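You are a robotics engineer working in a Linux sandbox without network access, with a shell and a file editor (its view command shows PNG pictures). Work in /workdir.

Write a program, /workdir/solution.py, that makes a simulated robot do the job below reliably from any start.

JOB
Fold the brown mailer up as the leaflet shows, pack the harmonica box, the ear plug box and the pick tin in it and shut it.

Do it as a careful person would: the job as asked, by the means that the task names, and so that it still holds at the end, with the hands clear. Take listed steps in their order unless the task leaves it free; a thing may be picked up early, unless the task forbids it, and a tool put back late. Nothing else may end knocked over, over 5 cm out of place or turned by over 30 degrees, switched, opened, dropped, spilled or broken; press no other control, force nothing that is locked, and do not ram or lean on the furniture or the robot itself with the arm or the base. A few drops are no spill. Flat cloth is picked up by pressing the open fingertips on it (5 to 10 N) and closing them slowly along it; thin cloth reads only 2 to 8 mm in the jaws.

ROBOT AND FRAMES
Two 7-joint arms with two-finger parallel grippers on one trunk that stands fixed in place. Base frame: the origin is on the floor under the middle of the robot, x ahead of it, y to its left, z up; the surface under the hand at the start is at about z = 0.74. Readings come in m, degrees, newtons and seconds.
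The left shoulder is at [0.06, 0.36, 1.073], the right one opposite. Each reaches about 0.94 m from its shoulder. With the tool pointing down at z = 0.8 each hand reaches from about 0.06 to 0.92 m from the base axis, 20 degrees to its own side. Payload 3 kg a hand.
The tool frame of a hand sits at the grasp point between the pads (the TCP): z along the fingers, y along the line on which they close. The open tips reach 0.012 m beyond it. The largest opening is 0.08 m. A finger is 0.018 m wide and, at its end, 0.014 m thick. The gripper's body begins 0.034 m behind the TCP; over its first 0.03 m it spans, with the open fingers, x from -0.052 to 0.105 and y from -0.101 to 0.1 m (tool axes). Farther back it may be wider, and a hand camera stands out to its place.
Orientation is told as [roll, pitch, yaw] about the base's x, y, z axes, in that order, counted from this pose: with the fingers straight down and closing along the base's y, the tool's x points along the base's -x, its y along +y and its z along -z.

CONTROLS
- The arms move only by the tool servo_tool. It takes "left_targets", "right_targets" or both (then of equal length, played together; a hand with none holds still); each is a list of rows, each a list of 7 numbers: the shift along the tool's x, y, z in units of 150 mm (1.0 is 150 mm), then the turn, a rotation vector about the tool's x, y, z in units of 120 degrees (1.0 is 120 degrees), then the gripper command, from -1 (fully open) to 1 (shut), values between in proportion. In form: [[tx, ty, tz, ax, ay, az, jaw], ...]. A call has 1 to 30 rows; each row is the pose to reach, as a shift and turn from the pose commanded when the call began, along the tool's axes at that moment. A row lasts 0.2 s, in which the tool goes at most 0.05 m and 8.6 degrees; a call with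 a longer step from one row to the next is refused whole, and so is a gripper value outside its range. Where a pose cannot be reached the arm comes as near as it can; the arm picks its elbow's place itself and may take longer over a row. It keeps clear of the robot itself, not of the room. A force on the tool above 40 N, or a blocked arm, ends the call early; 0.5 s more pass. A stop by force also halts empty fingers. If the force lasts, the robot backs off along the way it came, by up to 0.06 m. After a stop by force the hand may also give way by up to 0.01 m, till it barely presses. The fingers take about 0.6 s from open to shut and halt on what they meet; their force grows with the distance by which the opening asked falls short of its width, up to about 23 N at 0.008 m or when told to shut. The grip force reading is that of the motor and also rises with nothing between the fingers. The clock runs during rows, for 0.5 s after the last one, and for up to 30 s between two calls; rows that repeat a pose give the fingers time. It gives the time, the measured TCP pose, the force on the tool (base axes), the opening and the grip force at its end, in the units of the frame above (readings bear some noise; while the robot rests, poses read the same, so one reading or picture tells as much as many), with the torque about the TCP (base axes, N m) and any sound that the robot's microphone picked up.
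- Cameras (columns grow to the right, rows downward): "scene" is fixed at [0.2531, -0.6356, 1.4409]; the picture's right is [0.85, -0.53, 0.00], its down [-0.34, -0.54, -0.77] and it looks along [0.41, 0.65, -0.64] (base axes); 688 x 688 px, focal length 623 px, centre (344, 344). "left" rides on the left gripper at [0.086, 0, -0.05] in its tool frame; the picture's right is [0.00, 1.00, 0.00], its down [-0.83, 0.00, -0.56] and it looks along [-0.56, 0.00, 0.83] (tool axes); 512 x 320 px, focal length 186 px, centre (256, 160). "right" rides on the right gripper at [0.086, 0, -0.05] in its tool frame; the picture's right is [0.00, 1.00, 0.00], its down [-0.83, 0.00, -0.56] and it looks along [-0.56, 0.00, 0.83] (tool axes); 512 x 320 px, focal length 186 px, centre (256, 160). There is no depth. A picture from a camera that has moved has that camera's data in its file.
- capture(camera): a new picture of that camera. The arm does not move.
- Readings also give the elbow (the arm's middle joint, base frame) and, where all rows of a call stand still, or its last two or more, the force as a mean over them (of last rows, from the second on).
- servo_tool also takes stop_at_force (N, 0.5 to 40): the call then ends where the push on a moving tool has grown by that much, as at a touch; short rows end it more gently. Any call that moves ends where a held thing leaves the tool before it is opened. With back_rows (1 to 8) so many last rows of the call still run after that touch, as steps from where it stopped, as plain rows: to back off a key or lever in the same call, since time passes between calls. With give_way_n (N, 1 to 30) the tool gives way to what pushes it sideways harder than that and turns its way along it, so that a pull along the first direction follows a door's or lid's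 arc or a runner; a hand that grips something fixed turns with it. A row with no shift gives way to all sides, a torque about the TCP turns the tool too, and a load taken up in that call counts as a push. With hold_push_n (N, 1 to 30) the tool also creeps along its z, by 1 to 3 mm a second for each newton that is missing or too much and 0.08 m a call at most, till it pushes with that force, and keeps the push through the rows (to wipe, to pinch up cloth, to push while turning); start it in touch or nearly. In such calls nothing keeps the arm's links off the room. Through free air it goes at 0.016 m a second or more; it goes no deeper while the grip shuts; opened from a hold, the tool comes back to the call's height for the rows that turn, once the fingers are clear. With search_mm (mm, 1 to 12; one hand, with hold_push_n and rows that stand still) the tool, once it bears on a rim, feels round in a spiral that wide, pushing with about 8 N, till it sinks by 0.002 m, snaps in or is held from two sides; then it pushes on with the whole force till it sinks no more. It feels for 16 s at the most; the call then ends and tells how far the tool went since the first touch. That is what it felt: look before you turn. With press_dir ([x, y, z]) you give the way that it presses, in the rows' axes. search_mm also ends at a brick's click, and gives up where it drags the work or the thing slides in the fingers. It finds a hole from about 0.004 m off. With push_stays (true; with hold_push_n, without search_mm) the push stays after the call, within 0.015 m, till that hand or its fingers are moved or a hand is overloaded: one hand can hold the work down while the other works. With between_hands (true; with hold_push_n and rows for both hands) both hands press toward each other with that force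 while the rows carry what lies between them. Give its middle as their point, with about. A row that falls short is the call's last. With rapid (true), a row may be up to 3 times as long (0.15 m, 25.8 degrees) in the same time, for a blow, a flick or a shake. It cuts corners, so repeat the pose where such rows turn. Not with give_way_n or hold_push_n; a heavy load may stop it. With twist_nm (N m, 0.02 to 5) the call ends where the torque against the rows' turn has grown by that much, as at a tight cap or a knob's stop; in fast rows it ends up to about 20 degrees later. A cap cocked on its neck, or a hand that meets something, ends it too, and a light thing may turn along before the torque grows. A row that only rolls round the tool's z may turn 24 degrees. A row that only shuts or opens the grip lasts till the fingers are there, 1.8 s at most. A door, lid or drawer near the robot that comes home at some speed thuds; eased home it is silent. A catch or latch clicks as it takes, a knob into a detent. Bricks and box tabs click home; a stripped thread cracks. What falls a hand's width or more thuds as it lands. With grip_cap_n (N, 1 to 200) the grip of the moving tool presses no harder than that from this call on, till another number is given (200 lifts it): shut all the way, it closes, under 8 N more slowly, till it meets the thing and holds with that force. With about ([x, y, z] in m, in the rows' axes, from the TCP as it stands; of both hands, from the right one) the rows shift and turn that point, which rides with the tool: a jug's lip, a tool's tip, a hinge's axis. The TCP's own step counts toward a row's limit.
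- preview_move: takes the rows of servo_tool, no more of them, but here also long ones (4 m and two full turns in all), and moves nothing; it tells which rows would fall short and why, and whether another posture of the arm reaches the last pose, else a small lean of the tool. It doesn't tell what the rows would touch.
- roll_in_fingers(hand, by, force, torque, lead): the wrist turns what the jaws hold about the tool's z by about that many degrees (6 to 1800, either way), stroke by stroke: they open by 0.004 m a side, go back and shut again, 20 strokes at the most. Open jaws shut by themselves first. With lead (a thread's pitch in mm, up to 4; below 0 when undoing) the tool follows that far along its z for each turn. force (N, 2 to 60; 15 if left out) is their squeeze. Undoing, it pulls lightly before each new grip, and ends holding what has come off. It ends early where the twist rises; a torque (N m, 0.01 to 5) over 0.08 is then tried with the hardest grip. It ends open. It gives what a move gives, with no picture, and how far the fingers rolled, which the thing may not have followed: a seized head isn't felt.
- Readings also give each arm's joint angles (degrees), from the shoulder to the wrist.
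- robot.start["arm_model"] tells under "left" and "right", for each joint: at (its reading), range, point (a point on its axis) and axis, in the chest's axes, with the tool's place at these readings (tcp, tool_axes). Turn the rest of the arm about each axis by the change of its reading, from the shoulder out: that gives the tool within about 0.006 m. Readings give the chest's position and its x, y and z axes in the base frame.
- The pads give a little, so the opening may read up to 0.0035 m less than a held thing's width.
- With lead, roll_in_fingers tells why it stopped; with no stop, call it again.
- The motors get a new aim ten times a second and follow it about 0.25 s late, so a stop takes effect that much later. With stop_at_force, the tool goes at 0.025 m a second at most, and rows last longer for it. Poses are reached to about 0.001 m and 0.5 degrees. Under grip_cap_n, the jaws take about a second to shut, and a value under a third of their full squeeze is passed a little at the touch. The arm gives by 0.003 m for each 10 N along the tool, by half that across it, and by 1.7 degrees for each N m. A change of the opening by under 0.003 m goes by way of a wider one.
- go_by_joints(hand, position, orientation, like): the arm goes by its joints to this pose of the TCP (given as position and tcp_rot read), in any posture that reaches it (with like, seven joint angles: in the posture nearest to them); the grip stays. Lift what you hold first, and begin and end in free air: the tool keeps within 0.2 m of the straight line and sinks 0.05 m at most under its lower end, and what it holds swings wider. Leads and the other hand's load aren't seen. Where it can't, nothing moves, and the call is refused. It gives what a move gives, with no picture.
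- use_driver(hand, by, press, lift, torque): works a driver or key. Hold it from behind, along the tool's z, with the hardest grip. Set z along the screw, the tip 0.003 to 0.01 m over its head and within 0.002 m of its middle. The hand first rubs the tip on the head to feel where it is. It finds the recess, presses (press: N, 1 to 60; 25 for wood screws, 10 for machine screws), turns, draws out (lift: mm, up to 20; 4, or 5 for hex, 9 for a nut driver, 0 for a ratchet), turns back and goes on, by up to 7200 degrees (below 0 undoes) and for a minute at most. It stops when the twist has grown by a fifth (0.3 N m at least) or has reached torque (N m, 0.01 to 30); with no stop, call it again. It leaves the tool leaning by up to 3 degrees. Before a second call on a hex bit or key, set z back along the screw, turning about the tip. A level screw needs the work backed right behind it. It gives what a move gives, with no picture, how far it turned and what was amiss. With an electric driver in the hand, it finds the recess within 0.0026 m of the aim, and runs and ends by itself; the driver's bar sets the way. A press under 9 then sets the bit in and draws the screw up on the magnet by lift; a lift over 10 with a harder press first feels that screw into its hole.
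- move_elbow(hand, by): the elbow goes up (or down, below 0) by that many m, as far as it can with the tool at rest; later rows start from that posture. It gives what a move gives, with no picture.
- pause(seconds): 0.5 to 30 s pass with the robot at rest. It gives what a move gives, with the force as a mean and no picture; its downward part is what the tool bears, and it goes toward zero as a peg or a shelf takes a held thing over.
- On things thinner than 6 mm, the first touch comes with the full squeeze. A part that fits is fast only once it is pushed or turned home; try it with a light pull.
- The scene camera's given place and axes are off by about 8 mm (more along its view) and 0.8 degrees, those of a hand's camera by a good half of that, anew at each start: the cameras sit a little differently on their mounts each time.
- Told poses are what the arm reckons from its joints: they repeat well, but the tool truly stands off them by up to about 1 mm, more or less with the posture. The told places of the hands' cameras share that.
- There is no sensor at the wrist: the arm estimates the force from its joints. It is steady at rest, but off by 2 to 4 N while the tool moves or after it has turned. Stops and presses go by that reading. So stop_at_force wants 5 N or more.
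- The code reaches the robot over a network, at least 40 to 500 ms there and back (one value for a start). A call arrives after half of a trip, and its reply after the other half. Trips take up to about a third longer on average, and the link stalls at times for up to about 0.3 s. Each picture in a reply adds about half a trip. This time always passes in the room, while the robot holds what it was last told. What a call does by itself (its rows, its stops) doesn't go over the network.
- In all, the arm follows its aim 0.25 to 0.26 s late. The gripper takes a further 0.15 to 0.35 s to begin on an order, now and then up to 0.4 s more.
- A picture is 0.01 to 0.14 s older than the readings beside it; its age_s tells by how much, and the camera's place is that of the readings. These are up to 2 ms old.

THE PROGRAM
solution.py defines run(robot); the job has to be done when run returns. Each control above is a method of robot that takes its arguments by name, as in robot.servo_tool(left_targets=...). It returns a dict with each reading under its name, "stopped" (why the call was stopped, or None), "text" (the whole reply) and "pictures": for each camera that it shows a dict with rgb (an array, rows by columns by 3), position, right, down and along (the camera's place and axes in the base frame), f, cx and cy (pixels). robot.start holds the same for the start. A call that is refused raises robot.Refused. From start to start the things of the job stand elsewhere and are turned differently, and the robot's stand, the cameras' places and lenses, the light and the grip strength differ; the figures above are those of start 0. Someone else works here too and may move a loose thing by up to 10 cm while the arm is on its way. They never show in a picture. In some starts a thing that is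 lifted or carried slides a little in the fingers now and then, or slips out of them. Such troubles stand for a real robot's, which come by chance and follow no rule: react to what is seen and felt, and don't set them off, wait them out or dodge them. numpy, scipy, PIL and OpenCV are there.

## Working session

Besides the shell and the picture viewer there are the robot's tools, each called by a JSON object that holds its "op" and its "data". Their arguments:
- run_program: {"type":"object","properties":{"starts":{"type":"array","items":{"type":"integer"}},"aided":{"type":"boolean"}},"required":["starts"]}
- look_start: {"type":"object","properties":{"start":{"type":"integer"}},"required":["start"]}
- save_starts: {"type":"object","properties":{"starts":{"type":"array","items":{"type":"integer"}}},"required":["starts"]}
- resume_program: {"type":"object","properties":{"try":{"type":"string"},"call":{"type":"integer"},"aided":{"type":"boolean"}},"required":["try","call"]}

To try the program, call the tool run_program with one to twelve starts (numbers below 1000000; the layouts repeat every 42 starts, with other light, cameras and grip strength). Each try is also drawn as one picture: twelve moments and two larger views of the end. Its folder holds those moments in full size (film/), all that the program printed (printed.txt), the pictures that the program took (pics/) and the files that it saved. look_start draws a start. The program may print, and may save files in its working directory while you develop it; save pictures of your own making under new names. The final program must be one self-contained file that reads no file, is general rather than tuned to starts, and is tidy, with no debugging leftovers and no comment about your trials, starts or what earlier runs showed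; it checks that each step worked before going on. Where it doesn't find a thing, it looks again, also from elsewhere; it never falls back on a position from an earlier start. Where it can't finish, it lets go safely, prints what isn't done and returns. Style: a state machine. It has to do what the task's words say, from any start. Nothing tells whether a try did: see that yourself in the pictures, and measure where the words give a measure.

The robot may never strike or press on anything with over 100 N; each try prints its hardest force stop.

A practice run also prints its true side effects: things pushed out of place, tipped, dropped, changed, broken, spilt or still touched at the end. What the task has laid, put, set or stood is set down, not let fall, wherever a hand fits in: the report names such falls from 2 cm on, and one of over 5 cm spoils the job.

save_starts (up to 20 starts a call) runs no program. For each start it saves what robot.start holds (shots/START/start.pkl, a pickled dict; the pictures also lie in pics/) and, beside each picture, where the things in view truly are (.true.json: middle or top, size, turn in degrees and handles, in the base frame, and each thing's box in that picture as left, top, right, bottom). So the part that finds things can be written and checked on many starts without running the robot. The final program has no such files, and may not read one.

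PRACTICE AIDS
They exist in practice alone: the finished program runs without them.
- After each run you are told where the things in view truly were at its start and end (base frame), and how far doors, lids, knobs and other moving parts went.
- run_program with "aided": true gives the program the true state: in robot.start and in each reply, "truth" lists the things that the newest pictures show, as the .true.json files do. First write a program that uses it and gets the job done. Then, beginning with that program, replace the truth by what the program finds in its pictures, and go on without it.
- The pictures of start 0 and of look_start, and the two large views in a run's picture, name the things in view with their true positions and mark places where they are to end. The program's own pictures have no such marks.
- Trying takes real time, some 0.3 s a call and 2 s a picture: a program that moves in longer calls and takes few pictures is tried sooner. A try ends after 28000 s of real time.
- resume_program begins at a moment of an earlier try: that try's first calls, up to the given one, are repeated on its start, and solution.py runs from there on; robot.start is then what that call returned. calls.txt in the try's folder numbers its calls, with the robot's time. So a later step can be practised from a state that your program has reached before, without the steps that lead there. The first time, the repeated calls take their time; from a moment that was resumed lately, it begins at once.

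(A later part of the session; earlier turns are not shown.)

```bash
cd /workdir && sed -n 1400,1710p solution.py
```

```text
                    return
            self.go(hand, astride(36, 0, step=3), Way(gap=14, rows=3))

    def fold_wing(self, side):
        """Sweep the wing in, and pinch it nearly flat on the lid till the crease has set."""
        hand, axes = hand_on(side), from_side(side, 80)
        self.steady(WING_HOLDS[side])
        self.eyes.locate(spare=[hand])
        frame, back, lid = self.eyes.frame, self.eyes.state['back'], self.eyes.state['lid']
        behind = 81 + np.clip(73.1 * cosd(back) + 54 * cosd(back + lid), 0, 17)

        def pad(x, y, **pace):
            gap = np.clip(2 * (78 - x), 0, 80)
            return frame.way((x + gap / 2, side * y, 127), axes, gap, **pace)

        def sweep(angle):
            y, x = np.interp(angle, (0, 90, 150), (50, 46, 38)) * unit(angle)
            hinge = np.interp(angle, (80, 130), (48, 56)) + np.interp(angle, (80, 100), (13.5, 0))
            return pad(hinge - x, 77.2 + y, step=12)

        self.go(hand, frame.way((20, side * 200, 170), from_side(side, 40), 0), pad(20, 158),
                pad(behind, 158, step=25), pad(behind, 127, step=15), free=True)
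        self.go(hand, pad(78, 127, step=7), *[sweep(a) for a in span(0, 125, 11)])
        self.go(hand, *[frame.way((46, side * y, 127), axes, gap, rows=2)
                        for y, gap in ((52, 60), (46, 40), (43, 28), (43, 17))])
        self.arms.wait(8)
        self.go(hand, Way(gap=80, rows=2), frame.way((15, side * 43, 127), axes, step=12),
                frame.way((15, side * 150, 127), axes, step=25), free=True)
        return self.eyes.measure(hand + ' wing', 93, 0, [hand]) > 82

    def open_lid(self):
        """Take the lid back by its flap, out of the way; this creases the flap too."""
        frame = self.eyes.frame

        def flap(lid, radius=49, gap=None, **pace):
            x, z = (49, 1.5 + radius) + 73.1 * unit(86) + 94.5 * unit(90 + lid)
            return frame.way((x, 36, z), from_side(LEFT, 24), gap, **pace)

        self.go('left', frame.way((0, 240, 260), from_side(LEFT, 15, 0)),
                frame.way((50, 160, 290), from_side(LEFT, 22), 70), flap(0, 100), flap(0, step=20),
                free=True)
        self.go('left', flap(0, gap=0, rows=2))
        self.go('left', *[flap(a, step=15) for a in span(0, -120, 8)])
        self.arms.wait(6)
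        self.go('left', *[flap(a, step=15) for a in span(-120, -80, 9)])
        self.go('left', flap(-80, gap=50, rows=2), flap(-80, 130, step=20),
                frame.way((100, 160, 235), from_side(LEFT, 22)),
                frame.way((60, 250, 220), from_side(LEFT, 22)), free=True)
        self.eyes.state.update(flap=76, back=86)
        return self.eyes.measure('lid', -70, -90, ['left']) < -45


class Packing(Folding):
    """The steps that fill and shut the box."""

    def __init__(self, robot):
        super().__init__(robot)
        self.grasp = None           # where the thing in the right hand was taken

    def turn_box(self):
        """Turn the box's front to the right hand and its lid to the left one."""
        self.hold_front(WING_HOLDS[LEFT])
        x = max(480, self.eyes.table_corner[0] + 110)
        ahead = x + 28 - RIGHT_SHOULDER[0]
        farthest = RIGHT_SHOULDER[1] + np.sqrt(RIGHT_REACH ** 2 - ahead ** 2)
        y = min(max([200] + [pose[1] + 170 for pose in self.eyes.things.values()]), farthest)
        if not self.slide(np.linspace(self.grip.frame.pose, (x, y, 85), 25), ['left']):
            return False
        self.release_front()
        self.rest_right_arm(ELBOW_UP)
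        return True

    def obstacles(self, name):
        others = {other: pose for other, pose in self.eyes.things.items() if other != name}
        return np.vstack([leaflet_points(self.eyes.leaflet), thing_points(others),
                          BLANK.edges(self.eyes.state)[0]])

    def has_thing(self):
        return self.arms.aim['right'].gap == 0 and self.arms.width('right') > 12

    def pick_up(self, name, pose, grasp):
        """Take the thing, making sure on the way down that it has not been moved."""
        def above(height, **pace):
            return grasp._replace(place=grasp.place + (0, 0, height), **pace)

        self.go('right', above(130))
        for height, pace in ((70, 30), (20, 15)):
            view, = self.eyes.look(right=above(height, step=pace))
            seen = find_thing(view, self.eyes.state, name)
            if seen is None or np.linalg.norm(seen[:2] - pose[:2]) > 12:
                break
            grasp, pose = grasp._replace(place=grasp.place + (seen - pose) * (1, 1, 0)), seen
        else:
            if self.go('right', above(14, step=6), above(0, step=4), insist=False):
                self.go('right', Way(gap=0, rows=2))
            if self.has_thing():
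                self.grasp = grasp
                return True
            self.go('right', Way(gap=grasp.gap, rows=2))
        self.go('right', above(130, step=25), free=True)
        return False

    def set_down(self, place, axes, lift):
        """Carry the held thing to a place on the table, turn it there and let go."""
        up = (0, 0, lift)
        self.go('right', Way(np.r_[self.arms.aim['right'].place[:2], place[2] + lift], step=8),
                Way(place + up, step=25), Way(axes=axes))
        if self.has_thing():
            self.go('right', Way(place + (0, 0, 8), step=12), Way(place, step=3), insist=False)
        self.go('right', Way(gap=80, rows=2), Way(place + (0, 0, 130)), free=True)

    def drag_from_box(self, name, pose):
        """Draw a thing away from the front wall, with the fingertips pressing on its top."""
        frame, top = self.eyes.frame, THINGS[name].size[2]
        x, y, _ = (pose - frame.pose) @ frame.turn

        def tips(z, **pace):
            return frame.touch((min(x + 8, -66), y, top + z), UP, ry(-15) @ DOWN, 0, **pace)

        self.go('right', tips(110), tips(15, step=20), free=True)
        self.go('right', tips(-2.5, step=2), insist=False)
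        start = self.arms.pose('right')[0] - (0, 0, 2.5)
        end = start - (175 + x) * frame.turn[:, 0]
        self.go('right', Way(start), Way(end, step=8), Way(end + (0, 0, 110)), free=True)
        self.eyes.things[name] = np.r_[end[:2], 0]

    def lay_in_box(self, name):
        """Carry the held thing over the box, see how it sits in the fingers, and set it down."""
        x, y, yaw, base = BERTHS[name]
        height, axes = THINGS[name].size[2], rz(yaw) @ DOWN
        self.go('right', self.shifted('right', (0, 0, 10), step=5),
                self.shifted('right', (0, 0, 105)),
                self.eyes.frame.way((x, y, 115), axes, step=30), free=True)
        self.eyes.locate(spare=['left'])
        if not self.has_thing():
            return
        frame, (tcp, tool) = self.eyes.frame, self.arms.pose('right')
        seen = find_thing(self.eyes.views[1], self.eyes.state, name, tcp[2] - TABLE - 2 - height)
        if seen is not None:
            x, y = (x, y) - np.clip((seen[:2] - tcp[:2]) @ tool[:2, 0], -15, 15) * axes[:2, 0]
        lowest = max(base + height - 9, 42 if yaw else 32)      # the hand's body clears the walls
        self.go('right', frame.way((x, y, 95), axes, step=15),
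                frame.way((x, y, lowest), axes, step=8), insist=False)
        self.go('right', Way(gap=min(self.arms.width('right') + 9, 80), rows=3),
                frame.way((x, y, 70), axes, step=10), frame.way((x, y, 110), axes))

    def lies_in_box(self, name):
        """Whether about as much of the thing's colour shows in the box as its top would cover."""
        frame, state, (*_, yaw, base) = self.eyes.frame, self.eyes.state, BERTHS[name]
        (length, width, height), _, hues = THINGS[name]
        view, = self.eyes.look(right=frame.way((15, -15, 150), rz(yaw) @ DOWN, 80))
        inside = np.array([(x, y, base + height) for x in range(-46, 47) for y in range(-80, 81)])
        area = view.sample(view.coloured(state, hues[0]), state, frame.to_base(inside)).sum()
        return 0.3 < area / (length * width) < 1.6

    def pack(self, name):
        """Lay the thing in the box; if it can only be taken askew, move it into the open first."""
        pose, frame = self.eyes.find(name), self.eyes.frame
        if pose is None or (abs((pose - frame.pose) @ frame.turn)[:2] < (46, 80)).all():
            return self.lies_in_box(name)
        obstacles = self.obstacles(name)
        grasp, square = choose_grasp(name, pose, obstacles)
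        if hand_clearance(grasp, BLANK.edges(self.eyes.state)[0]) < 5:
            self.drag_from_box(name, pose)
            return False
        if not self.pick_up(name, pose, grasp):
            return False
        if square and self.arms.width('right') < THINGS[name].size[1] + 3:
            self.lay_in_box(name)
            return self.lies_in_box(name)
        spot = open_spot(name, pose, self.grasp, self.eyes.table_corner, obstacles)
        self.set_down(*spot[:2], lift=32)
        self.eyes.things[name] = np.r_[spot.place[:2], 0]
        return False

    def let_go(self):
        """A thing still in the hand goes back to where it was taken."""
        if self.grasp and self.has_thing():
            with suppress(Trouble):
                self.set_down(*self.grasp[:2], lift=105)
        super().let_go()

    def before_box(self):
        """Where the right hand turns between pointing down and pointing at the front wall."""
        return self.eyes.frame.way((-150, 0, 170), ry(-20) @ rz(-130) @ DOWN)

    def on_lid(self, lid, lean=65, radius=76, off=0, **pace):
        """The left fingertips on the outside of the lid."""
        x, z = LID_CREASE + radius * unit(90 + lid) + (1.5 + off) * unit(lid)
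        return self.eyes.frame.touch((x, 15, z), (cosd(lid), 0, sind(lid)), ry(lean) @ DOWN, 60,
                                     **pace)

    def from_front(self, x, z, slope=0, y=-15, **pace):
        """The right fingertips, nearly level, on a face that looks to the front."""
        return self.eyes.frame.touch((x, y, z), (-cosd(slope), 0, sind(slope)),
                                     ry(-80) @ rz(180) @ DOWN, 60, **pace)

    def on_flap(self, lid, slope, radius, **pace):
        x, z = (LID_CREASE + 94.5 * unit(90 + lid) + radius * unit(270 - slope)
                + 1.5 * unit(180 - slope))
        return self.from_front(x, z, slope, **pace)

    def bring_lid_over(self):
        """The left hand brings the lid over till its wings are in; the right steadies the box."""
        frame, front, on_lid = self.eyes.frame, self.from_front, self.on_lid
        self.rest_right_arm(ELBOW_IN)
        self.arms.move({'left': [frame.way((200, 0, 220), ry(20) @ DOWN), on_lid(-97, 75, 160)],
                        'right': [self.before_box(), front(-100, 110)]}, free=True)
        self.eyes.locate(spare=HANDS)
        self.arms.move({'left': [on_lid(-97, 75, 86, step=15)], 'right': [front(-41, 92)]},
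                       free=True)
        self.go('right', front(-41, 84, step=4), front(-41, 77.5, step=1.5),
                front(-37, 77.5, step=1.5))
        self.go('left', *[on_lid(a, np.interp(a, (-40, 30), (75, 65)),
                                 np.interp(a, (-70, -30), (86, 76)), step=12)
                          for a in span(-97, TUCKING_LID, 7.6)])
        self.arms.wait(3)
        self.go('right', front(-38, 85, step=3), front(-100, 86, step=20), front(-110, 150),
                free=True)
        self.eyes.state.update(back=90, flap=70)
        return self.eyes.measure('lid', TUCKING_LID, 0) > TUCKING_LID / 2

    def tuck_flap(self):
        """Bend the flap down, and lower the lid till the flap is behind the front wall."""
        self.go('left', self.on_lid(TUCKING_LID, step=6))
        self.go('right', self.from_front(-110, 150), self.on_flap(TUCKING_LID, 88, 50, step=20),
                *[self.on_flap(TUCKING_LID, a, np.interp(a, (9, 75), (34, 50)), step=8)
                  for a in span(75, 9, 12)])
        lids = span(TUCKING_LID, 61, 3)
        radii = np.linspace(34, 24, len(lids))
        self.arms.move({'left': [self.on_lid(a) for a in lids],
                        'right': [self.on_flap(a, 9, radius) for a, radius in zip(lids, radii)]})
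        self.go('right', self.from_front(-70, 100, step=10), self.from_front(-130, 110), free=True)
        self.eyes.state.update(lid=58, front=83)
        return self.eyes.measure('flap', 103, 60) > 86

    def press_lid_shut(self):
        """Press the lid down, and meanwhile push back the front wall that the flap has spread."""
        front, on_lid = partial(self.from_front, y=-35), self.on_lid
        self.go('left', *[on_lid(a, np.interp(a, (61, 75), (65, 38)), step=6)
                          for a in span(np.clip(self.eyes.state['lid'] - 8, 61, 80), 86, 4)],
                on_lid(90, 38, off=-6, step=1.5))
        self.go('right', front(-75, 62, step=20), front(-62, 62, step=5), front(-48, 62, step=1.5))
        self.arms.wait(6)
        self.go('left', on_lid(90, 38, off=10, step=3), on_lid(90, 20, 0, 100), free=True)
        self.go('right', front(-62, 62, step=3), front(-130, 110, step=25), free=True)
        self.eyes.state.update(lid=88, flap=91, back=90)
        return self.eyes.measure('front', 88, 70, HANDS) > 82 and self.eyes.angle_of('lid', 50) > 82

    def clear_hands(self):
        self.go('left', self.shifted('left', (60, 0, 90)), free=True)
        self.go('right', self.before_box(), RIGHT_REST, free=True)
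        return True


# ---------------------------------------------------------------- the state machine

def states_of(job):
    """The states in their order: what each does, and how often it may be entered."""
    states = {'survey': (job.survey, 5),
              'make room at the front edge': (job.make_room, 4),
              'pry up the front wall': (job.pry_front, 8),
              'fold the front wall': (job.fold_front, 4),
              'turn the blank to the robot': (job.turn_to_robot, 3),
              'slide the blank into place': (job.slide_blank, 4),
              'crease the back wall': (job.crease_back, 3),
              'raise the back wall': (job.raise_back, 3),
              'set the back wall': (job.set_back, 3),
              'slide the mailer into place': (job.slide_on, 3)}
    for side in (RIGHT, LEFT):
        states[f'fold the {hand_on(side)} front ear'] = (partial(job.fold_front_ear, side), 3)
        states[f'fold the {hand_on(side)} back ear'] = (partial(job.fold_back_ear, side), 3)
    states['straighten the back wall'] = (job.straighten_back, 3)
    for side in (LEFT, RIGHT):
        states[f'roll in the {hand_on(side)} wall'] = (partial(job.roll_side_wall, side), 2)
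    for side in (RIGHT, LEFT):
        states[f'fold the {hand_on(side)} wing'] = (partial(job.fold_wing, side), 3)
    states['open the lid'] = (job.open_lid, 2)
    states['turn the box'] = (job.turn_box, 3)
    for name in BERTHS:
        states[f'pack the {name}'] = (partial(job.pack, name), 9)
    states['bring the lid over'] = (job.bring_lid_over, 1)
    states['tuck the flap in'] = (job.tuck_flap, 3)
    states['press the lid shut'] = (job.press_lid_shut, 3)
    states['take the hands away'] = (job.clear_hands, 1)
    return states


def run(robot):
    """A state that worked leads to the next, one that did not to itself or to the one it names."""
    job = Packing(robot)
    states = states_of(job)
    order = list(states) + ['done']
    state, visits = order[0], Counter()
    try:
        while state != 'done':
            step, limit = states[state]
            visits[state] += 1
            if visits[state] > limit:
                raise Trouble(f'it did not work in {limit} tries')
            outcome = step()
            if isinstance(outcome, str):
                state = outcome
            elif outcome:
                state = order[order.index(state) + 1]
        print('The mailer is folded, packed and shut.')
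    except Trouble as trouble:
        print(f'Stopped at "{state}": {trouble}.')
        print('Not done:', ', '.join(order[order.index(state):-1]))
        with suppress(Trouble):
            job.let_go()
```

{"op": "run_program", "data": {"starts": [40,41,237,246,238,215,224,219,232,216,241,233]}}

```text
start 40: the program ran to its end; ended at 748 s after 286 calls; force stops 0; side effects: none; picture: runs/066_start40/film.png
truly, at the start (base frame, m): brown mailer middle [0.552, 0.239, 0.741], turned -64.0 degrees; harmonica box middle [0.683, -0.088, 0.751], turned -8.0 degrees; brown mailer inside top [0.556, 0.24, 0.743], turned -64.0 degrees; ear plug box middle [0.547, -0.056, 0.749], turned -87.0 degrees; pick tin middle [0.714, 0.02, 0.748], turned 45.0 degrees; folded blue baby shirt middle [0.645, -0.245, 0.77], turned -89.0 degrees; folded grey baby shirt middle [0.653, -0.242, 0.75], turned -91.0 degrees; brown mailer front wall middle [0.476, 0.202, 0.741], turned to -0.0 degrees (shut 90.0, open 0.0); brown mailer left front ear middle [0.431, 0.298, 0.741], turned to -0.0 degrees (shut 90.0, open 0.0); brown mailer left outer wall middle [0.498, 0.351, 0.741], turned to -0.0 degrees (shut 90.0, open 0.0); brown mailer left wall top middle [0.481, 0.387, 0.741], turned to 0.0 degrees (shut 90.0, open 0.0); brown mailer right front ear middle [0.523, 0.106, 0.741], turned to -0.0 degrees (shut 90.0, open 0.0); brown mailer back wall middle [0.63, 0.276, 0.741], turned to -0.0 degrees (shut 90.0, open 0.0); brown mailer left back ear middle [0.582, 0.371, 0.741], turned to 0.0 degrees (shut 90.0, open 0.0); mailer leaflet middle [0.885, -0.23, 0.873], turned -86.0 degrees; brown mailer left inner wall middle [0.464, 0.422, 0.741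], turned to 0.0 degrees (shut 90.0, open 0.0)
truly, at the end (base frame, m): brown mailer middle [0.553, 0.201, 0.741], turned -5.0 degrees; brown mailer lid middle [0.553, 0.202, 0.812], turned to 92.1 degrees (shut 90.0, open 0.0); brown mailer left wall top middle [0.468, 0.208, 0.815], turned to 81.5 degrees (shut 90.0, open 0.0); brown mailer back wall middle [0.557, 0.25, 0.778], turned to 90.7 degrees (shut 90.0, open 0.0); brown mailer right wall top middle [0.638, 0.195, 0.815], turned to 82.2 degrees (shut 90.0, open 0.0); brown mailer left back ear middle [0.47, 0.235, 0.776], turned to 89.4 degrees (shut 90.0, open 0.0); brown mailer left inner wall middle [0.472, 0.208, 0.78], turned to 97.9 degrees (shut 90.0, open 0.0); brown mailer left outer wall middle [0.464, 0.209, 0.778], turned to 89.7 degrees (shut 90.0, open 0.0); brown mailer right inner wall middle [0.634, 0.195, 0.78], turned to 97.2 degrees (shut 90.0, open 0.0); brown mailer right outer wall middle [0.641, 0.194, 0.778], turned to 89.7 degrees (shut 90.0, open 0.0); brown mailer tuck flap middle [0.549, 0.155, 0.777], turned to 87.5 degrees (shut 90.0, open 0.0); brown mailer front wall middle [0.549, 0.152, 0.778], turned to 89.7 degrees (shut 90.0, open 0.0); folded blue baby shirt middle [0.645, -0.245, 0.77], turned -89.0 degrees; folded grey baby shirt middle [0.653, -0.242, 0.75], turned -91.0 degrees
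truly, parts that move: brown mailer front wall turns from 90 (shut) to 0 (open) degrees: -0 at the start, -0 to 118 on the way, 89.7 at the end; brown mailer left front ear turns from 90 (shut) to 0 (open) degrees: -0 at the start, -0 to 148.1 on the way, 89.4 at the end; brown mailer left outer wall turns from 90 (shut) to 0 (open) degrees: -0 at the start, -2.6 to 90.3 on the way, 89.7 at the end; brown mailer left wall top turns from 90 (shut) to 0 (open) degrees: 0 at the start, -3.9 to 98.9 on the way, 81.5 at the end; brown mailer right front ear turns from 90 (shut) to 0 (open) degrees: -0 at the start, -0 to 147.9 on the way, 89.4 at the end; brown mailer back wall turns from 90 (shut) to 0 (open) degrees: -0 at the start, -0 to 151.5 on the way, 90.7 at the end; brown mailer left back ear turns from 90 (shut) to 0 (open) degrees: 0 at the start, -40.4 to 143.4 on the way, 89.4 at the end; brown mailer left inner wall turns from 90 (shut) to 0 (open) degrees: 0 at the start, -3.9 to 113.6 on the way, 97.9 at the end
The mailer is folded, packed and shut.

start 41: the program ran to its end; ended at 101 s after 45 calls; force stops 0; side effects: mailer on the floor; picture: runs/066_start41/film.png
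truly, at the start (base frame, m): brown mailer middle [0.432, 0.231, 0.741], turned -73.0 degrees; harmonica box middle [0.495, -0.09, 0.751], turned -22.0 degrees; brown mailer inside top [0.436, 0.232, 0.743], turned -73.0 degrees; ear plug box middle [0.357, 0.015, 0.749], turned -143.0 degrees; pick tin middle [0.627, 0.067, 0.748], turned 47.0 degrees; brown mailer right inner wall middle [0.491, 0.036, 0.741], turned to 0.0 degrees (shut 90.0, open 0.0); brown mailer right wall top middle [0.48, 0.073, 0.741], turned to 0.0 degrees (shut 90.0, open 0.0); folded blue baby shirt middle [0.495, -0.245, 0.77], turned -89.0 degrees; folded grey baby shirt middle [0.503, -0.242, 0.75], turned -91.0 degrees; brown mailer right outer wall middle [0.468, 0.111, 0.741], turned to -0.0 degrees (shut 90.0, open 0.0); brown mailer left back ear middle [0.482, 0.357, 0.741], turned to 0.0 degrees (shut 90.0, open 0.0); brown mailer left lid wing middle [0.563, 0.378, 0.741], turned to 0.0 degrees (shut 90.0, open 0.0); brown mailer right front ear middle [0.382, 0.104, 0.741], turned to -0.0 degrees (shut 90.0, open 0.0); brown mailer left outer wall middle [0.396, 0.35, 0.741], turned to -0.0 degrees (shut 90.0, open 0.0); brown mailer left wall top middle [0.384, 0.389, 0.741], turned to 0.0 degrees (shut 90.0, open 0.0); brown mailer back wall middle [0.514, 0.255, 0.741], turned to -0.0 degrees (shut 90.0, open 0.0)
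truly, at the end (base frame, m): brown mailer middle [0.188, 0.427, 0.002], turned -27.0 degrees; harmonica box middle [0.495, -0.09, 0.751], turned -22.0 degrees; ear plug box middle [0.357, 0.015, 0.749], turned -143.0 degrees; pick tin middle [0.627, 0.067, 0.748], turned 47.0 degrees; door lever middle [0.872, 0.661, 1.021], turned to -0.0 degrees (shut 0.0, open 40.0)
truly, parts that move: brown mailer right inner wall turns from 90 (shut) to 0 (open) degrees: 0 at the start, 0 to 0 on the way, -0 at the end; brown mailer right wall top turns from 90 (shut) to 0 (open) degrees: 0 at the start, 0 to 0 on the way, -0 at the end; brown mailer right outer wall turns from 90 (shut) to 0 (open) degrees: -0 at the start, -0 to 0.3 on the way, 0.1 at the end; brown mailer left back ear turns from 90 (shut) to 0 (open) degrees: 0 at the start, -0.8 to 0.1 on the way, -0.8 at the end; brown mailer left lid wing turns from 90 (shut) to 0 (open) degrees: 0 at the start, 0 to 0 on the way, 0 at the end; brown mailer right front ear turns from 90 (shut) to 0 (open) degrees: -0 at the start, -0 to -0 on the way, -0 at the end; brown mailer left outer wall turns from 90 (shut) to 0 (open) degrees: -0 at the start, -0.3 to 0.1 on the way, -0.3 at the end; brown mailer left wall top turns from 90 (shut) to 0 (open) degrees: 0 at the start, 0 to 0 on the way, -0 at the end
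Stopped at "crease the back wall": a pose is out of reach.
Not done: crease the back wall, raise the back wall, set the back wall, slide the mailer into place, fold the right front ear, fold the right back ear, fold the left front ear, fold the left back ear, straighten the back wall, roll in the left wall, roll in the right wall, fold the right wing, fold the left wing, open the lid, turn the box, pack the ear plug box, pack the pick tin, pack the harmonica box, bring the lid over, tuck the flap in, press the lid shut, take the hands away

start 237: the program ran to its end; ended at 748 s after 286 calls; force stops 0; side effects: none; picture: runs/066_start237/film.png
truly, at the start (base frame, m): brown mailer middle [0.509, 0.179, 0.741], turned -78.0 degrees; harmonica box middle [0.623, -0.137, 0.751], turned 177.0 degrees; brown mailer inside top [0.512, 0.18, 0.743], turned -78.0 degrees; ear plug box middle [0.459, -0.113, 0.749], turned 117.0 degrees; pick tin middle [0.656, -0.025, 0.748], turned -36.0 degrees; folded blue baby shirt middle [0.595, -0.295, 0.77], turned -89.0 degrees; folded grey baby shirt middle [0.603, -0.292, 0.75], turned -91.0 degrees; brown mailer left outer wall middle [0.482, 0.301, 0.741], turned to -0.0 degrees (shut 90.0, open 0.0); brown mailer left front ear middle [0.404, 0.265, 0.741], turned to -0.0 degrees (shut 90.0, open 0.0); brown mailer left wall top middle [0.473, 0.34, 0.741], turned to 0.0 degrees (shut 90.0, open 0.0); brown mailer right inner wall middle [0.552, -0.02, 0.741], turned to 0.0 degrees (shut 90.0, open 0.0); brown mailer left inner wall middle [0.465, 0.378, 0.741], turned to 0.0 degrees (shut 90.0, open 0.0); brown mailer front wall middle [0.425, 0.161, 0.741], turned to -0.0 degrees (shut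 90.0, open 0.0); brown mailer left back ear middle [0.568, 0.301, 0.741], turned to 0.0 degrees (shut 90.0, open 0.0); brown mailer right wall top middle [0.544, 0.018, 0.741], turned to 0.0 degrees (shut 90.0, open 0.0); brown mailer back wall middle [0.592, 0.198, 0.741], turned to -0.0 degrees (shut 90.0, open 0.0)
truly, at the end (base frame, m): brown mailer lid middle [0.504, 0.202, 0.812], turned to 91.8 degrees (shut 90.0, open 0.0); brown mailer left wall top middle [0.419, 0.207, 0.815], turned to 82.1 degrees (shut 90.0, open 0.0); brown mailer back wall middle [0.507, 0.25, 0.778], turned to 90.9 degrees (shut 90.0, open 0.0); brown mailer right wall top middle [0.589, 0.197, 0.815], turned to 81.6 degrees (shut 90.0, open 0.0); brown mailer left lid wing middle [0.427, 0.209, 0.786], turned to 90.1 degrees (shut 90.0, open 0.0); brown mailer left inner wall middle [0.423, 0.207, 0.78], turned to 97.3 degrees (shut 90.0, open 0.0); brown mailer left outer wall middle [0.416, 0.207, 0.778], turned to 89.7 degrees (shut 90.0, open 0.0); brown mailer right inner wall middle [0.585, 0.197, 0.78], turned to 97.8 degrees (shut 90.0, open 0.0); brown mailer right outer wall middle [0.592, 0.196, 0.778], turned to 89.7 degrees (shut 90.0, open 0.0); brown mailer left front ear middle [0.417, 0.179, 0.777], turned to 89.4 degrees (shut 90.0, open 0.0); brown mailer tuck flap middle [0.501, 0.155, 0.777], turned to 87.8 degrees (shut 90.0, open 0.0); brown mailer front wall middle [0.501, 0.152, 0.778], turned to 89.5 degrees (shut 90.0, open 0.0); folded blue baby shirt middle [0.595, -0.295, 0.77], turned -89.0 degrees; folded grey baby shirt middle [0.603, -0.292, 0.75], turned -91.0 degrees; mailer leaflet middle [0.843, -0.207, 0.873], turned -90.0 degrees
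truly, parts that move: brown mailer left outer wall turns from 90 (shut) to 0 (open) degrees: -0 at the start, -2.5 to 90.3 on the way, 89.7 at the end; brown mailer left front ear turns from 90 (shut) to 0 (open) degrees: -0 at the start, -0 to 148.3 on the way, 89.4 at the end; brown mailer left wall top turns from 90 (shut) to 0 (open) degrees: 0 at the start, -3.6 to 97.4 on the way, 82.1 at the end; brown mailer right inner wall turns from 90 (shut) to 0 (open) degrees: 0 at the start, -2.3 to 109.7 on the way, 97.8 at the end; brown mailer left inner wall turns from 90 (shut) to 0 (open) degrees: 0 at the start, -3.5 to 111.3 on the way, 97.3 at the end; brown mailer front wall turns from 90 (shut) to 0 (open) degrees: -0 at the start, -0 to 117.6 on the way, 89.5 at the end; brown mailer left back ear turns from 90 (shut) to 0 (open) degrees: 0 at the start, -37.9 to 141.8 on the way, 89.4 at the end; brown mailer right wall top turns from 90 (shut) to 0 (open) degrees: 0 at the start, -2.4 to 98.2 on the way, 81.6 at the end
The mailer is folded, packed and shut.

start 246: the program ran to its end; ended at 721 s after 303 calls; force stops 0; side effects: none; picture: runs/066_start246/film.png
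truly, at the start (base frame, m): brown mailer middle [0.545, 0.105, 0.741], turned -83.0 degrees; harmonica box middle [0.641, -0.188, 0.751], turned -14.0 degrees; brown mailer inside top [0.549, 0.105, 0.743], turned -83.0 degrees; ear plug box middle [0.459, -0.184, 0.749], turned -162.0 degrees; pick tin middle [0.458, -0.087, 0.748], turned -134.0 degrees; mailer leaflet middle [0.831, -0.301, 0.873], turned -88.0 degrees; folded blue baby shirt middle [0.595, -0.345, 0.77], turned -89.0 degrees; folded grey baby shirt middle [0.603, -0.342, 0.75], turned -91.0 degrees; brown mailer left outer wall middle [0.53, 0.229, 0.741], turned to -0.0 degrees (shut 90.0, open 0.0); brown mailer left front ear middle [0.449, 0.2, 0.741], turned to -0.0 degrees (shut 90.0, open 0.0); brown mailer left wall top middle [0.525, 0.268, 0.741], turned to 0.0 degrees (shut 90.0, open 0.0); brown mailer left back ear middle [0.615, 0.221, 0.741], turned to 0.0 degrees (shut 90.0, open 0.0); brown mailer front wall middle [0.461, 0.094, 0.741], turned to -0.0 degrees (shut 90.0, open 0.0); brown mailer left inner wall middle [0.52, 0.307, 0.741], turned to 0.0 degrees (shut 90.0, open 0.0); brown mailer right inner wall middle [0.571, -0.097, 0.741], turned to 0.0 degrees (shut 90.0, open 0.0); brown mailer back wall middle [0.63, 0.116, 0.741], turned to -0.0 degrees (shut 90.0, open 0.0)
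truly, at the end (base frame, m): brown mailer middle [0.505, 0.203, 0.741], turned -5.0 degrees; brown mailer lid middle [0.505, 0.203, 0.812], turned to 91.8 degrees (shut 90.0, open 0.0); brown mailer left wall top middle [0.42, 0.21, 0.815], turned to 81.3 degrees (shut 90.0, open 0.0); brown mailer back wall middle [0.509, 0.251, 0.778], turned to 90.9 degrees (shut 90.0, open 0.0); brown mailer right wall top middle [0.59, 0.195, 0.815], turned to 81.6 degrees (shut 90.0, open 0.0); brown mailer left lid wing middle [0.43, 0.212, 0.786], turned to 93.7 degrees (shut 90.0, open 0.0); brown mailer left inner wall middle [0.424, 0.21, 0.78], turned to 98.1 degrees (shut 90.0, open 0.0); brown mailer left outer wall middle [0.417, 0.21, 0.778], turned to 89.7 degrees (shut 90.0, open 0.0); brown mailer right inner wall middle [0.586, 0.196, 0.78], turned to 97.8 degrees (shut 90.0, open 0.0); brown mailer right outer wall middle [0.593, 0.195, 0.778], turned to 89.7 degrees (shut 90.0, open 0.0); brown mailer left front ear middle [0.418, 0.182, 0.777], turned to 89.4 degrees (shut 90.0, open 0.0); brown mailer tuck flap middle [0.501, 0.156, 0.777], turned to 87.8 degrees (shut 90.0, open 0.0); brown mailer front wall middle [0.501, 0.154, 0.778], turned to 89.5 degrees (shut 90.0, open 0.0); folded blue baby shirt middle [0.595, -0.345, 0.77], turned -89.0 degrees; folded grey baby shirt middle [0.603, -0.342, 0.75], turned -91.0 degrees
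truly, parts that move: brown mailer left outer wall turns from 90 (shut) to 0 (open) degrees: -0 at the start, -2.7 to 90.3 on the way, 89.7 at the end; brown mailer left front ear turns from 90 (shut) to 0 (open) degrees: -0 at the start, -0 to 148 on the way, 89.4 at the end; brown mailer left wall top turns from 90 (shut) to 0 (open) degrees: 0 at the start, -3.1 to 97.4 on the way, 81.3 at the end; brown mailer left back ear turns from 90 (shut) to 0 (open) degrees: 0 at the start, -44.6 to 139.2 on the way, 89.4 at the end; brown mailer front wall turns from 90 (shut) to 0 (open) degrees: -0 at the start, -0 to 117.7 on the way, 89.5 at the end; brown mailer left inner wall turns from 90 (shut) to 0 (open) degrees: 0 at the start, -3 to 109.9 on the way, 98.1 at the end; brown mailer right inner wall turns from 90 (shut) to 0 (open) degrees: 0 at the start, -0.9 to 110.7 on the way, 97.8 at the end; brown mailer back wall turns from 90 (shut) to 0 (open) degrees: -0 at the start, -0 to 152.6 on the way, 90.9 at the end
The mailer is folded, packed and shut.

start 238: the program ran to its end; ended at 779 s after 296 calls; force stops 0; side effects: none; picture: runs/066_start238/film.png
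truly, at the start (base frame, m): brown mailer middle [0.579, 0.151, 0.741], turned -123.0 degrees; harmonica box middle [0.502, -0.191, 0.751], turned -165.0 degrees; brown mailer inside top [0.582, 0.148, 0.743], turned -123.0 degrees; ear plug box middle [0.45, -0.106, 0.749], turned -111.0 degrees; pick tin middle [0.666, -0.144, 0.748], turned 153.0 degrees; brown mailer left front ear middle [0.567, 0.286, 0.741], turned to -0.0 degrees (shut 90.0, open 0.0); folded blue baby shirt middle [0.595, -0.345, 0.77], turned -89.0 degrees; brown mailer front wall middle [0.507, 0.197, 0.741], turned to -0.0 degrees (shut 90.0, open 0.0); brown mailer left outer wall middle [0.647, 0.255, 0.741], turned to -0.0 degrees (shut 90.0, open 0.0); brown mailer right inner wall middle [0.467, -0.02, 0.741], turned to 0.0 degrees (shut 90.0, open 0.0); brown mailer left wall top middle [0.669, 0.289, 0.741], turned to 0.0 degrees (shut 90.0, open 0.0); folded grey baby shirt middle [0.603, -0.342, 0.75], turned -91.0 degrees; brown mailer right wall top middle [0.488, 0.013, 0.741], turned to 0.0 degrees (shut 90.0, open 0.0); brown mailer left inner wall middle [0.69, 0.321, 0.741], turned to 0.0 degrees (shut 90.0, open 0.0); brown mailer left back ear middle [0.707, 0.194, 0.741], turned to 0.0 degrees (shut 90.0, open 0.0); brown mailer back wall middle [0.65, 0.104, 0.741], turned to -0.0 degrees (shut 90.0, open 0.0)
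truly, at the end (base frame, m): brown mailer lid middle [0.506, 0.205, 0.812], turned to 91.7 degrees (shut 90.0, open 0.0); brown mailer left wall top middle [0.421, 0.21, 0.815], turned to 82.3 degrees (shut 90.0, open 0.0); brown mailer back wall middle [0.509, 0.253, 0.778], turned to 90.9 degrees (shut 90.0, open 0.0); brown mailer right wall top middle [0.591, 0.199, 0.815], turned to 82.9 degrees (shut 90.0, open 0.0); brown mailer left lid wing middle [0.431, 0.212, 0.786], turned to 93.1 degrees (shut 90.0, open 0.0); brown mailer left inner wall middle [0.425, 0.21, 0.78], turned to 97.1 degrees (shut 90.0, open 0.0); brown mailer left outer wall middle [0.418, 0.21, 0.778], turned to 89.7 degrees (shut 90.0, open 0.0); brown mailer right inner wall middle [0.587, 0.2, 0.78], turned to 96.5 degrees (shut 90.0, open 0.0); brown mailer right outer wall middle [0.595, 0.199, 0.778], turned to 89.7 degrees (shut 90.0, open 0.0); brown mailer left front ear middle [0.42, 0.182, 0.777], turned to 89.4 degrees (shut 90.0, open 0.0); brown mailer tuck flap middle [0.503, 0.158, 0.777], turned to 87.9 degrees (shut 90.0, open 0.0); brown mailer front wall middle [0.503, 0.156, 0.778], turned to 89.5 degrees (shut 90.0, open 0.0); folded blue baby shirt middle [0.595, -0.345, 0.77], turned -89.0 degrees; folded grey baby shirt middle [0.603, -0.342, 0.75], turned -91.0 degrees
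truly, parts that move: brown mailer left front ear turns from 90 (shut) to 0 (open) degrees: -0 at the start, -0 to 148.1 on the way, 89.4 at the end; brown mailer front wall turns from 90 (shut) to 0 (open) degrees: -0 at the start, -0 to 117.6 on the way, 89.5 at the end; brown mailer left outer wall turns from 90 (shut) to 0 (open) degrees: -0 at the start, -1.2 to 90.3 on the way, 89.7 at the end; brown mailer right inner wall turns from 90 (shut) to 0 (open) degrees: 0 at the start, -1.1 to 107.1 on the way, 96.5 at the end; brown mailer left wall top turns from 90 (shut) to 0 (open) degrees: 0 at the start, -3.2 to 95.9 on the way, 82.3 at the end; brown mailer right wall top turns from 90 (shut) to 0 (open) degrees: 0 at the start, -1.3 to 97.5 on the way, 82.9 at the end; brown mailer left inner wall turns from 90 (shut) to 0 (open) degrees: 0 at the start, -3.1 to 110.3 on the way, 97.1 at the end; brown mailer left back ear turns from 90 (shut) to 0 (open) degrees: 0 at the start, -40.5 to 141.3 on the way, 89.4 at the end
The mailer is folded, packed and shut.

start 215: the program ran to its end; ended at 800 s after 337 calls; force stops 0; side effects: none; picture: runs/066_start215/film.png
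truly, at the start (base frame, m): brown mailer middle [0.601, 0.226, 0.741], turned 20.0 degrees; harmonica box middle [0.469, 0.011, 0.751], turned 160.0 degrees; brown mailer inside top [0.6, 0.229, 0.743], turned 20.0 degrees; ear plug box middle [0.364, -0.003, 0.749], turned 67.0 degrees; pick tin middle [0.568, 0.006, 0.748], turned 112.0 degrees; brown mailer left lid wing middle [0.447, 0.349, 0.741], turned to 0.0 degrees (shut 90.0, open 0.0); brown mailer left back ear middle [0.473, 0.269, 0.741], turned to 0.0 degrees (shut 90.0, open 0.0); brown mailer lid middle [0.544, 0.385, 0.741], turned to -0.0 degrees (shut 90.0, open 0.0); brown mailer back wall middle [0.572, 0.306, 0.741], turned to -0.0 degrees (shut 90.0, open 0.0); brown mailer tuck flap middle [0.516, 0.461, 0.741], turned to -0.0 degrees (shut 90.0, open 0.0); brown mailer left outer wall middle [0.484, 0.183, 0.741], turned to -0.0 degrees (shut 90.0, open 0.0); brown mailer left wall top middle [0.446, 0.17, 0.741], turned to 0.0 degrees (shut 90.0, open 0.0); brown mailer left inner wall middle [0.41, 0.157, 0.741], turned to 0.0 degrees (shut 90.0, open 0.0); folded blue baby shirt middle [0.495, -0.195, 0.77], turned -89.0 degrees; folded grey baby shirt middle [0.503, -0.192, 0.75], turned -91.0 degrees; brown mailer right lid wing middle [0.642, 0.419, 0.741], turned to 0.0 degrees (shut 90.0, open 0.0)
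truly, at the end (base frame, m): brown mailer middle [0.48, 0.205, 0.741], turned -4.0 degrees; brown mailer lid middle [0.48, 0.205, 0.812], turned to 92.3 degrees (shut 90.0, open 0.0); brown mailer left wall top middle [0.395, 0.211, 0.815], turned to 82.8 degrees (shut 90.0, open 0.0); brown mailer back wall middle [0.484, 0.253, 0.778], turned to 90.5 degrees (shut 90.0, open 0.0); brown mailer right wall top middle [0.565, 0.198, 0.815], turned to 83.4 degrees (shut 90.0, open 0.0); brown mailer left back ear middle [0.398, 0.238, 0.776], turned to 89.4 degrees (shut 90.0, open 0.0); folded blue baby shirt middle [0.495, -0.195, 0.77], turned -89.0 degrees; brown mailer left inner wall middle [0.399, 0.211, 0.78], turned to 96.6 degrees (shut 90.0, open 0.0); brown mailer left outer wall middle [0.392, 0.211, 0.778], turned to 89.7 degrees (shut 90.0, open 0.0); brown mailer right inner wall middle [0.561, 0.198, 0.78], turned to 96.0 degrees (shut 90.0, open 0.0); brown mailer right outer wall middle [0.569, 0.198, 0.778], turned to 89.7 degrees (shut 90.0, open 0.0); folded grey baby shirt middle [0.503, -0.192, 0.75], turned -91.0 degrees; brown mailer tuck flap middle [0.477, 0.159, 0.777], turned to 87.3 degrees (shut 90.0, open 0.0); brown mailer front wall middle [0.476, 0.156, 0.778], turned to 89.9 degrees (shut 90.0, open 0.0); mailer leaflet middle [0.729, -0.205, 0.873], turned -93.0 degrees; red baby shirt middle [0.534, -0.476, 0.76], its own corners (two of the hem, then the upper outer ends) [[0.469, -0.485, 0.742], [0.477, -0.455, 0.748], [0.483, -0.4, 0.741], [0.562, -0.51, 0.741]], the middle of its top edge [0.544, -0.412, 0.742], 30% lying open
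truly, parts that move: brown mailer left lid wing turns from 90 (shut) to 0 (open) degrees: 0 at the start, -1.5 to 158.9 on the way, 93.8 at the end; brown mailer left back ear turns from 90 (shut) to 0 (open) degrees: 0 at the start, -43.7 to 145.1 on the way, 89.4 at the end; brown mailer lid turns from 90 (shut) to 0 (open) degrees: -0 at the start, -112.8 to 92.3 on the way, 92.3 at the end; brown mailer back wall turns from 90 (shut) to 0 (open) degrees: -0 at the start, -0 to 152.3 on the way, 90.5 at the end; brown mailer tuck flap turns from 90 (shut) to 0 (open) degrees: -0 at the start, -0 to 129.1 on the way, 87.3 at the end; brown mailer left outer wall turns from 90 (shut) to 0 (open) degrees: -0 at the start, -2.8 to 90.1 on the way, 89.7 at the end; brown mailer left wall top turns from 90 (shut) to 0 (open) degrees: 0 at the start, -2.7 to 99.4 on the way, 82.8 at the end; brown mailer left inner wall turns from 90 (shut) to 0 (open) degrees: 0 at the start, -2.5 to 108.8 on the way, 96.6 at the end
The mailer is folded, packed and shut.

start 224: the program ran to its end; ended at 707 s after 314 calls; force stops 0; side effects: none; picture: runs/066_start224/film.png
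truly, at the start (base frame, m): brown mailer middle [0.538, 0.067, 0.741], turned 15.0 degrees; harmonica box middle [0.481, -0.146, 0.751], turned 87.0 degrees; brown mailer inside top [0.537, 0.071, 0.743], turned 15.0 degrees; ear plug box middle [0.358, -0.156, 0.749], turned -72.0 degrees; pick tin middle [0.587, -0.135, 0.748], turned -30.0 degrees; mailer leaflet middle [0.749, -0.264, 0.873], turned -89.0 degrees; folded blue baby shirt middle [0.495, -0.345, 0.77], turned -89.0 degrees; folded grey baby shirt middle [0.503, -0.342, 0.75], turned -91.0 degrees; brown mailer lid middle [0.495, 0.231, 0.741], turned to -0.0 degrees (shut 90.0, open 0.0); brown mailer back wall middle [0.516, 0.15, 0.741], turned to -0.0 degrees (shut 90.0, open 0.0); brown mailer tuck flap middle [0.474, 0.308, 0.741], turned to -0.0 degrees (shut 90.0, open 0.0); brown mailer left lid wing middle [0.395, 0.203, 0.741], turned to 0.0 degrees (shut 90.0, open 0.0); brown mailer right lid wing middle [0.595, 0.256, 0.741], turned to 0.0 degrees (shut 90.0, open 0.0); brown mailer left back ear middle [0.414, 0.121, 0.741], turned to 0.0 degrees (shut 90.0, open 0.0); brown mailer right back ear middle [0.62, 0.176, 0.741], turned to 0.0 degrees (shut 90.0, open 0.0); brown mailer left outer wall middle [0.417, 0.035, 0.741], turned to -0.0 degrees (shut 90.0, open 0.0)
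truly, at the end (base frame, m): brown mailer middle [0.478, 0.202, 0.741], turned -4.0 degrees; brown mailer lid middle [0.478, 0.203, 0.812], turned to 91.8 degrees (shut 90.0, open 0.0); brown mailer left wall top middle [0.393, 0.208, 0.815], turned to 81.8 degrees (shut 90.0, open 0.0); brown mailer back wall middle [0.482, 0.251, 0.778], turned to 90.9 degrees (shut 90.0, open 0.0); brown mailer right wall top middle [0.563, 0.197, 0.815], turned to 82.3 degrees (shut 90.0, open 0.0); brown mailer left lid wing middle [0.403, 0.21, 0.786], turned to 93.5 degrees (shut 90.0, open 0.0); brown mailer left inner wall middle [0.397, 0.208, 0.78], turned to 97.6 degrees (shut 90.0, open 0.0); brown mailer left outer wall middle [0.39, 0.208, 0.778], turned to 89.7 degrees (shut 90.0, open 0.0); brown mailer right inner wall middle [0.56, 0.197, 0.78], turned to 97.1 degrees (shut 90.0, open 0.0); brown mailer right outer wall middle [0.567, 0.197, 0.778], turned to 89.7 degrees (shut 90.0, open 0.0); brown mailer tuck flap middle [0.475, 0.156, 0.777], turned to 87.8 degrees (shut 90.0, open 0.0); brown mailer left front ear middle [0.392, 0.18, 0.777], turned to 89.4 degrees (shut 90.0, open 0.0); brown mailer front wall middle [0.475, 0.153, 0.778], turned to 89.5 degrees (shut 90.0, open 0.0); folded blue baby shirt middle [0.495, -0.345, 0.77], turned -89.0 degrees; folded grey baby shirt middle [0.503, -0.342, 0.75], turned -91.0 degrees; mailer leaflet middle [0.749, -0.264, 0.873], turned -89.0 degrees
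truly, parts that move: brown mailer lid turns from 90 (shut) to 0 (open) degrees: -0 at the start, -112.6 to 91.9 on the way, 91.8 at the end; brown mailer back wall turns from 90 (shut) to 0 (open) degrees: -0 at the start, -0 to 151.3 on the way, 90.9 at the end; brown mailer tuck flap turns from 90 (shut) to 0 (open) degrees: -0 at the start, -0 to 129.3 on the way, 87.8 at the end; brown mailer left lid wing turns from 90 (shut) to 0 (open) degrees: 0 at the start, -10.7 to 160.7 on the way, 93.5 at the end; brown mailer right lid wing turns from 90 (shut) to 0 (open) degrees: 0 at the start, -1.5 to 157.9 on the way, 93.6 at the end; brown mailer left back ear turns from 90 (shut) to 0 (open) degrees: 0 at the start, -39.4 to 141.2 on the way, 89.4 at the end; brown mailer right back ear turns from 90 (shut) to 0 (open) degrees: 0 at the start, -39.4 to 136 on the way, 89.4 at the end; brown mailer left outer wall turns from 90 (shut) to 0 (open) degrees: -0 at the start, -2.3 to 90.3 on the way, 89.7 at the end
The mailer is folded, packed and shut.

start 219: the program ran to its end; ended at 742 s after 321 calls; force stops 0; side effects: none; picture: runs/066_start219/film.png
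truly, at the start (base frame, m): brown mailer middle [0.57, 0.158, 0.741], turned -63.0 degrees; harmonica box middle [0.65, -0.137, 0.751], turned -178.0 degrees; brown mailer inside top [0.574, 0.16, 0.743], turned -63.0 degrees; ear plug box middle [0.527, -0.108, 0.749], turned 51.0 degrees; pick tin middle [0.755, -0.039, 0.748], turned -159.0 degrees; folded blue baby shirt middle [0.645, -0.295, 0.77], turned -89.0 degrees; folded grey baby shirt middle [0.653, -0.292, 0.75], turned -91.0 degrees; brown mailer left front ear middle [0.447, 0.215, 0.741], turned to -0.0 degrees (shut 90.0, open 0.0); brown mailer left outer wall middle [0.514, 0.27, 0.741], turned to -0.0 degrees (shut 90.0, open 0.0); brown mailer front wall middle [0.494, 0.12, 0.741], turned to -0.0 degrees (shut 90.0, open 0.0); brown mailer left wall top middle [0.496, 0.305, 0.741], turned to 0.0 degrees (shut 90.0, open 0.0); brown mailer left inner wall middle [0.479, 0.34, 0.741], turned to 0.0 degrees (shut 90.0, open 0.0); brown mailer left back ear middle [0.597, 0.291, 0.741], turned to 0.0 degrees (shut 90.0, open 0.0); mailer leaflet middle [0.899, -0.225, 0.873], turned -90.0 degrees; brown mailer back wall middle [0.647, 0.197, 0.741], turned to -0.0 degrees (shut 90.0, open 0.0); brown mailer right front ear middle [0.543, 0.025, 0.741], turned to -0.0 degrees (shut 90.0, open 0.0)
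truly, at the end (base frame, m): brown mailer middle [0.554, 0.2, 0.741], turned -5.0 degrees; harmonica box middle [0.554, 0.195, 0.772], turned 175.0 degrees; brown mailer inside top [0.554, 0.204, 0.743], turned -5.0 degrees; ear plug box middle [0.535, 0.205, 0.752], turned 86.0 degrees; pick tin middle [0.583, 0.195, 0.751], turned -95.0 degrees; brown mailer right lid wing middle [0.637, 0.287, 0.852], turned to 93.5 degrees (shut 90.0, open 0.0); brown mailer tuck flap middle [0.567, 0.35, 0.871], turned to 69.7 degrees (shut 90.0, open 0.0); brown mailer left lid wing middle [0.487, 0.3, 0.852], turned to 93.2 degrees (shut 90.0, open 0.0); brown mailer lid middle [0.563, 0.301, 0.826], turned to -70.1 degrees (shut 90.0, open 0.0); brown mailer right wall top middle [0.639, 0.193, 0.815], turned to 81.3 degrees (shut 90.0, open 0.0); brown mailer left wall top middle [0.469, 0.207, 0.815], turned to 81.1 degrees (shut 90.0, open 0.0); brown mailer back wall middle [0.558, 0.252, 0.778], turned to 84.7 degrees (shut 90.0, open 0.0); brown mailer right inner wall middle [0.635, 0.193, 0.78], turned to 98.1 degrees (shut 90.0, open 0.0); brown mailer right back ear middle [0.641, 0.223, 0.778], turned to 89.4 degrees (shut 90.0, open 0.0); brown mailer front wall middle [0.549, 0.149, 0.778], turned to 86.8 degrees (shut 90.0, open 0.0); brown mailer right outer wall middle [0.642, 0.192, 0.778], turned to 89.6 degrees (shut 90.0, open 0.0)
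truly, parts that move: brown mailer left front ear turns from 90 (shut) to 0 (open) degrees: -0 at the start, -0 to 145.8 on the way, 89.4 at the end; brown mailer left outer wall turns from 90 (shut) to 0 (open) degrees: -0 at the start, -3.1 to 90.3 on the way, 89.6 at the end; brown mailer front wall turns from 90 (shut) to 0 (open) degrees: -0 at the start, -0 to 117.4 on the way, 86.8 at the end; brown mailer left wall top turns from 90 (shut) to 0 (open) degrees: 0 at the start, -3 to 96.9 on the way, 81.1 at the end; brown mailer left inner wall turns from 90 (shut) to 0 (open) degrees: 0 at the start, -2.9 to 111.3 on the way, 98.3 at the end; brown mailer left back ear turns from 90 (shut) to 0 (open) degrees: 0 at the start, -42.4 to 141.1 on the way, 89.4 at the end; brown mailer back wall turns from 90 (shut) to 0 (open) degrees: -0 at the start, -0 to 152 on the way, 84.7 at the end; brown mailer right front ear turns from 90 (shut) to 0 (open) degrees: -0 at the start, -0 to 147.4 on the way, 89.4 at the end
Stopped at "pack the harmonica box": it did not work in 9 tries.
Not done: pack the harmonica box, bring the lid over, tuck the flap in, press the lid shut, take the hands away

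start 232: the program ran to its end; ended at 724 s after 289 calls; force stops 0; side effects: none; picture: runs/066_start232/film.png
truly, at the start (base frame, m): brown mailer middle [0.574, 0.203, 0.741], turned -90.0 degrees; harmonica box middle [0.663, -0.144, 0.751], turned 8.0 degrees; brown mailer inside top [0.578, 0.203, 0.743], turned -90.0 degrees; ear plug box middle [0.507, -0.151, 0.749], turned 92.0 degrees; pick tin middle [0.694, 0.009, 0.748], turned -120.0 degrees; brown mailer front wall middle [0.489, 0.204, 0.741], turned to -0.0 degrees (shut 90.0, open 0.0); folded blue baby shirt middle [0.645, -0.295, 0.77], turned -89.0 degrees; brown mailer left front ear middle [0.49, 0.31, 0.741], turned to -0.0 degrees (shut 90.0, open 0.0); folded grey baby shirt middle [0.653, -0.292, 0.75], turned -91.0 degrees; brown mailer right front ear middle [0.49, 0.097, 0.741], turned to -0.0 degrees (shut 90.0, open 0.0); brown mailer left outer wall middle [0.574, 0.328, 0.741], turned to -0.0 degrees (shut 90.0, open 0.0); brown mailer left wall top middle [0.574, 0.368, 0.741], turned to -0.0 degrees (shut 90.0, open 0.0); mailer leaflet middle [0.885, -0.237, 0.873], turned -92.0 degrees; brown mailer right outer wall middle [0.574, 0.078, 0.741], turned to -0.0 degrees (shut 90.0, open 0.0); brown mailer back wall middle [0.66, 0.203, 0.741], turned to -0.0 degrees (shut 90.0, open 0.0); brown mailer left back ear middle [0.658, 0.31, 0.741], turned to 0.0 degrees (shut 90.0, open 0.0)
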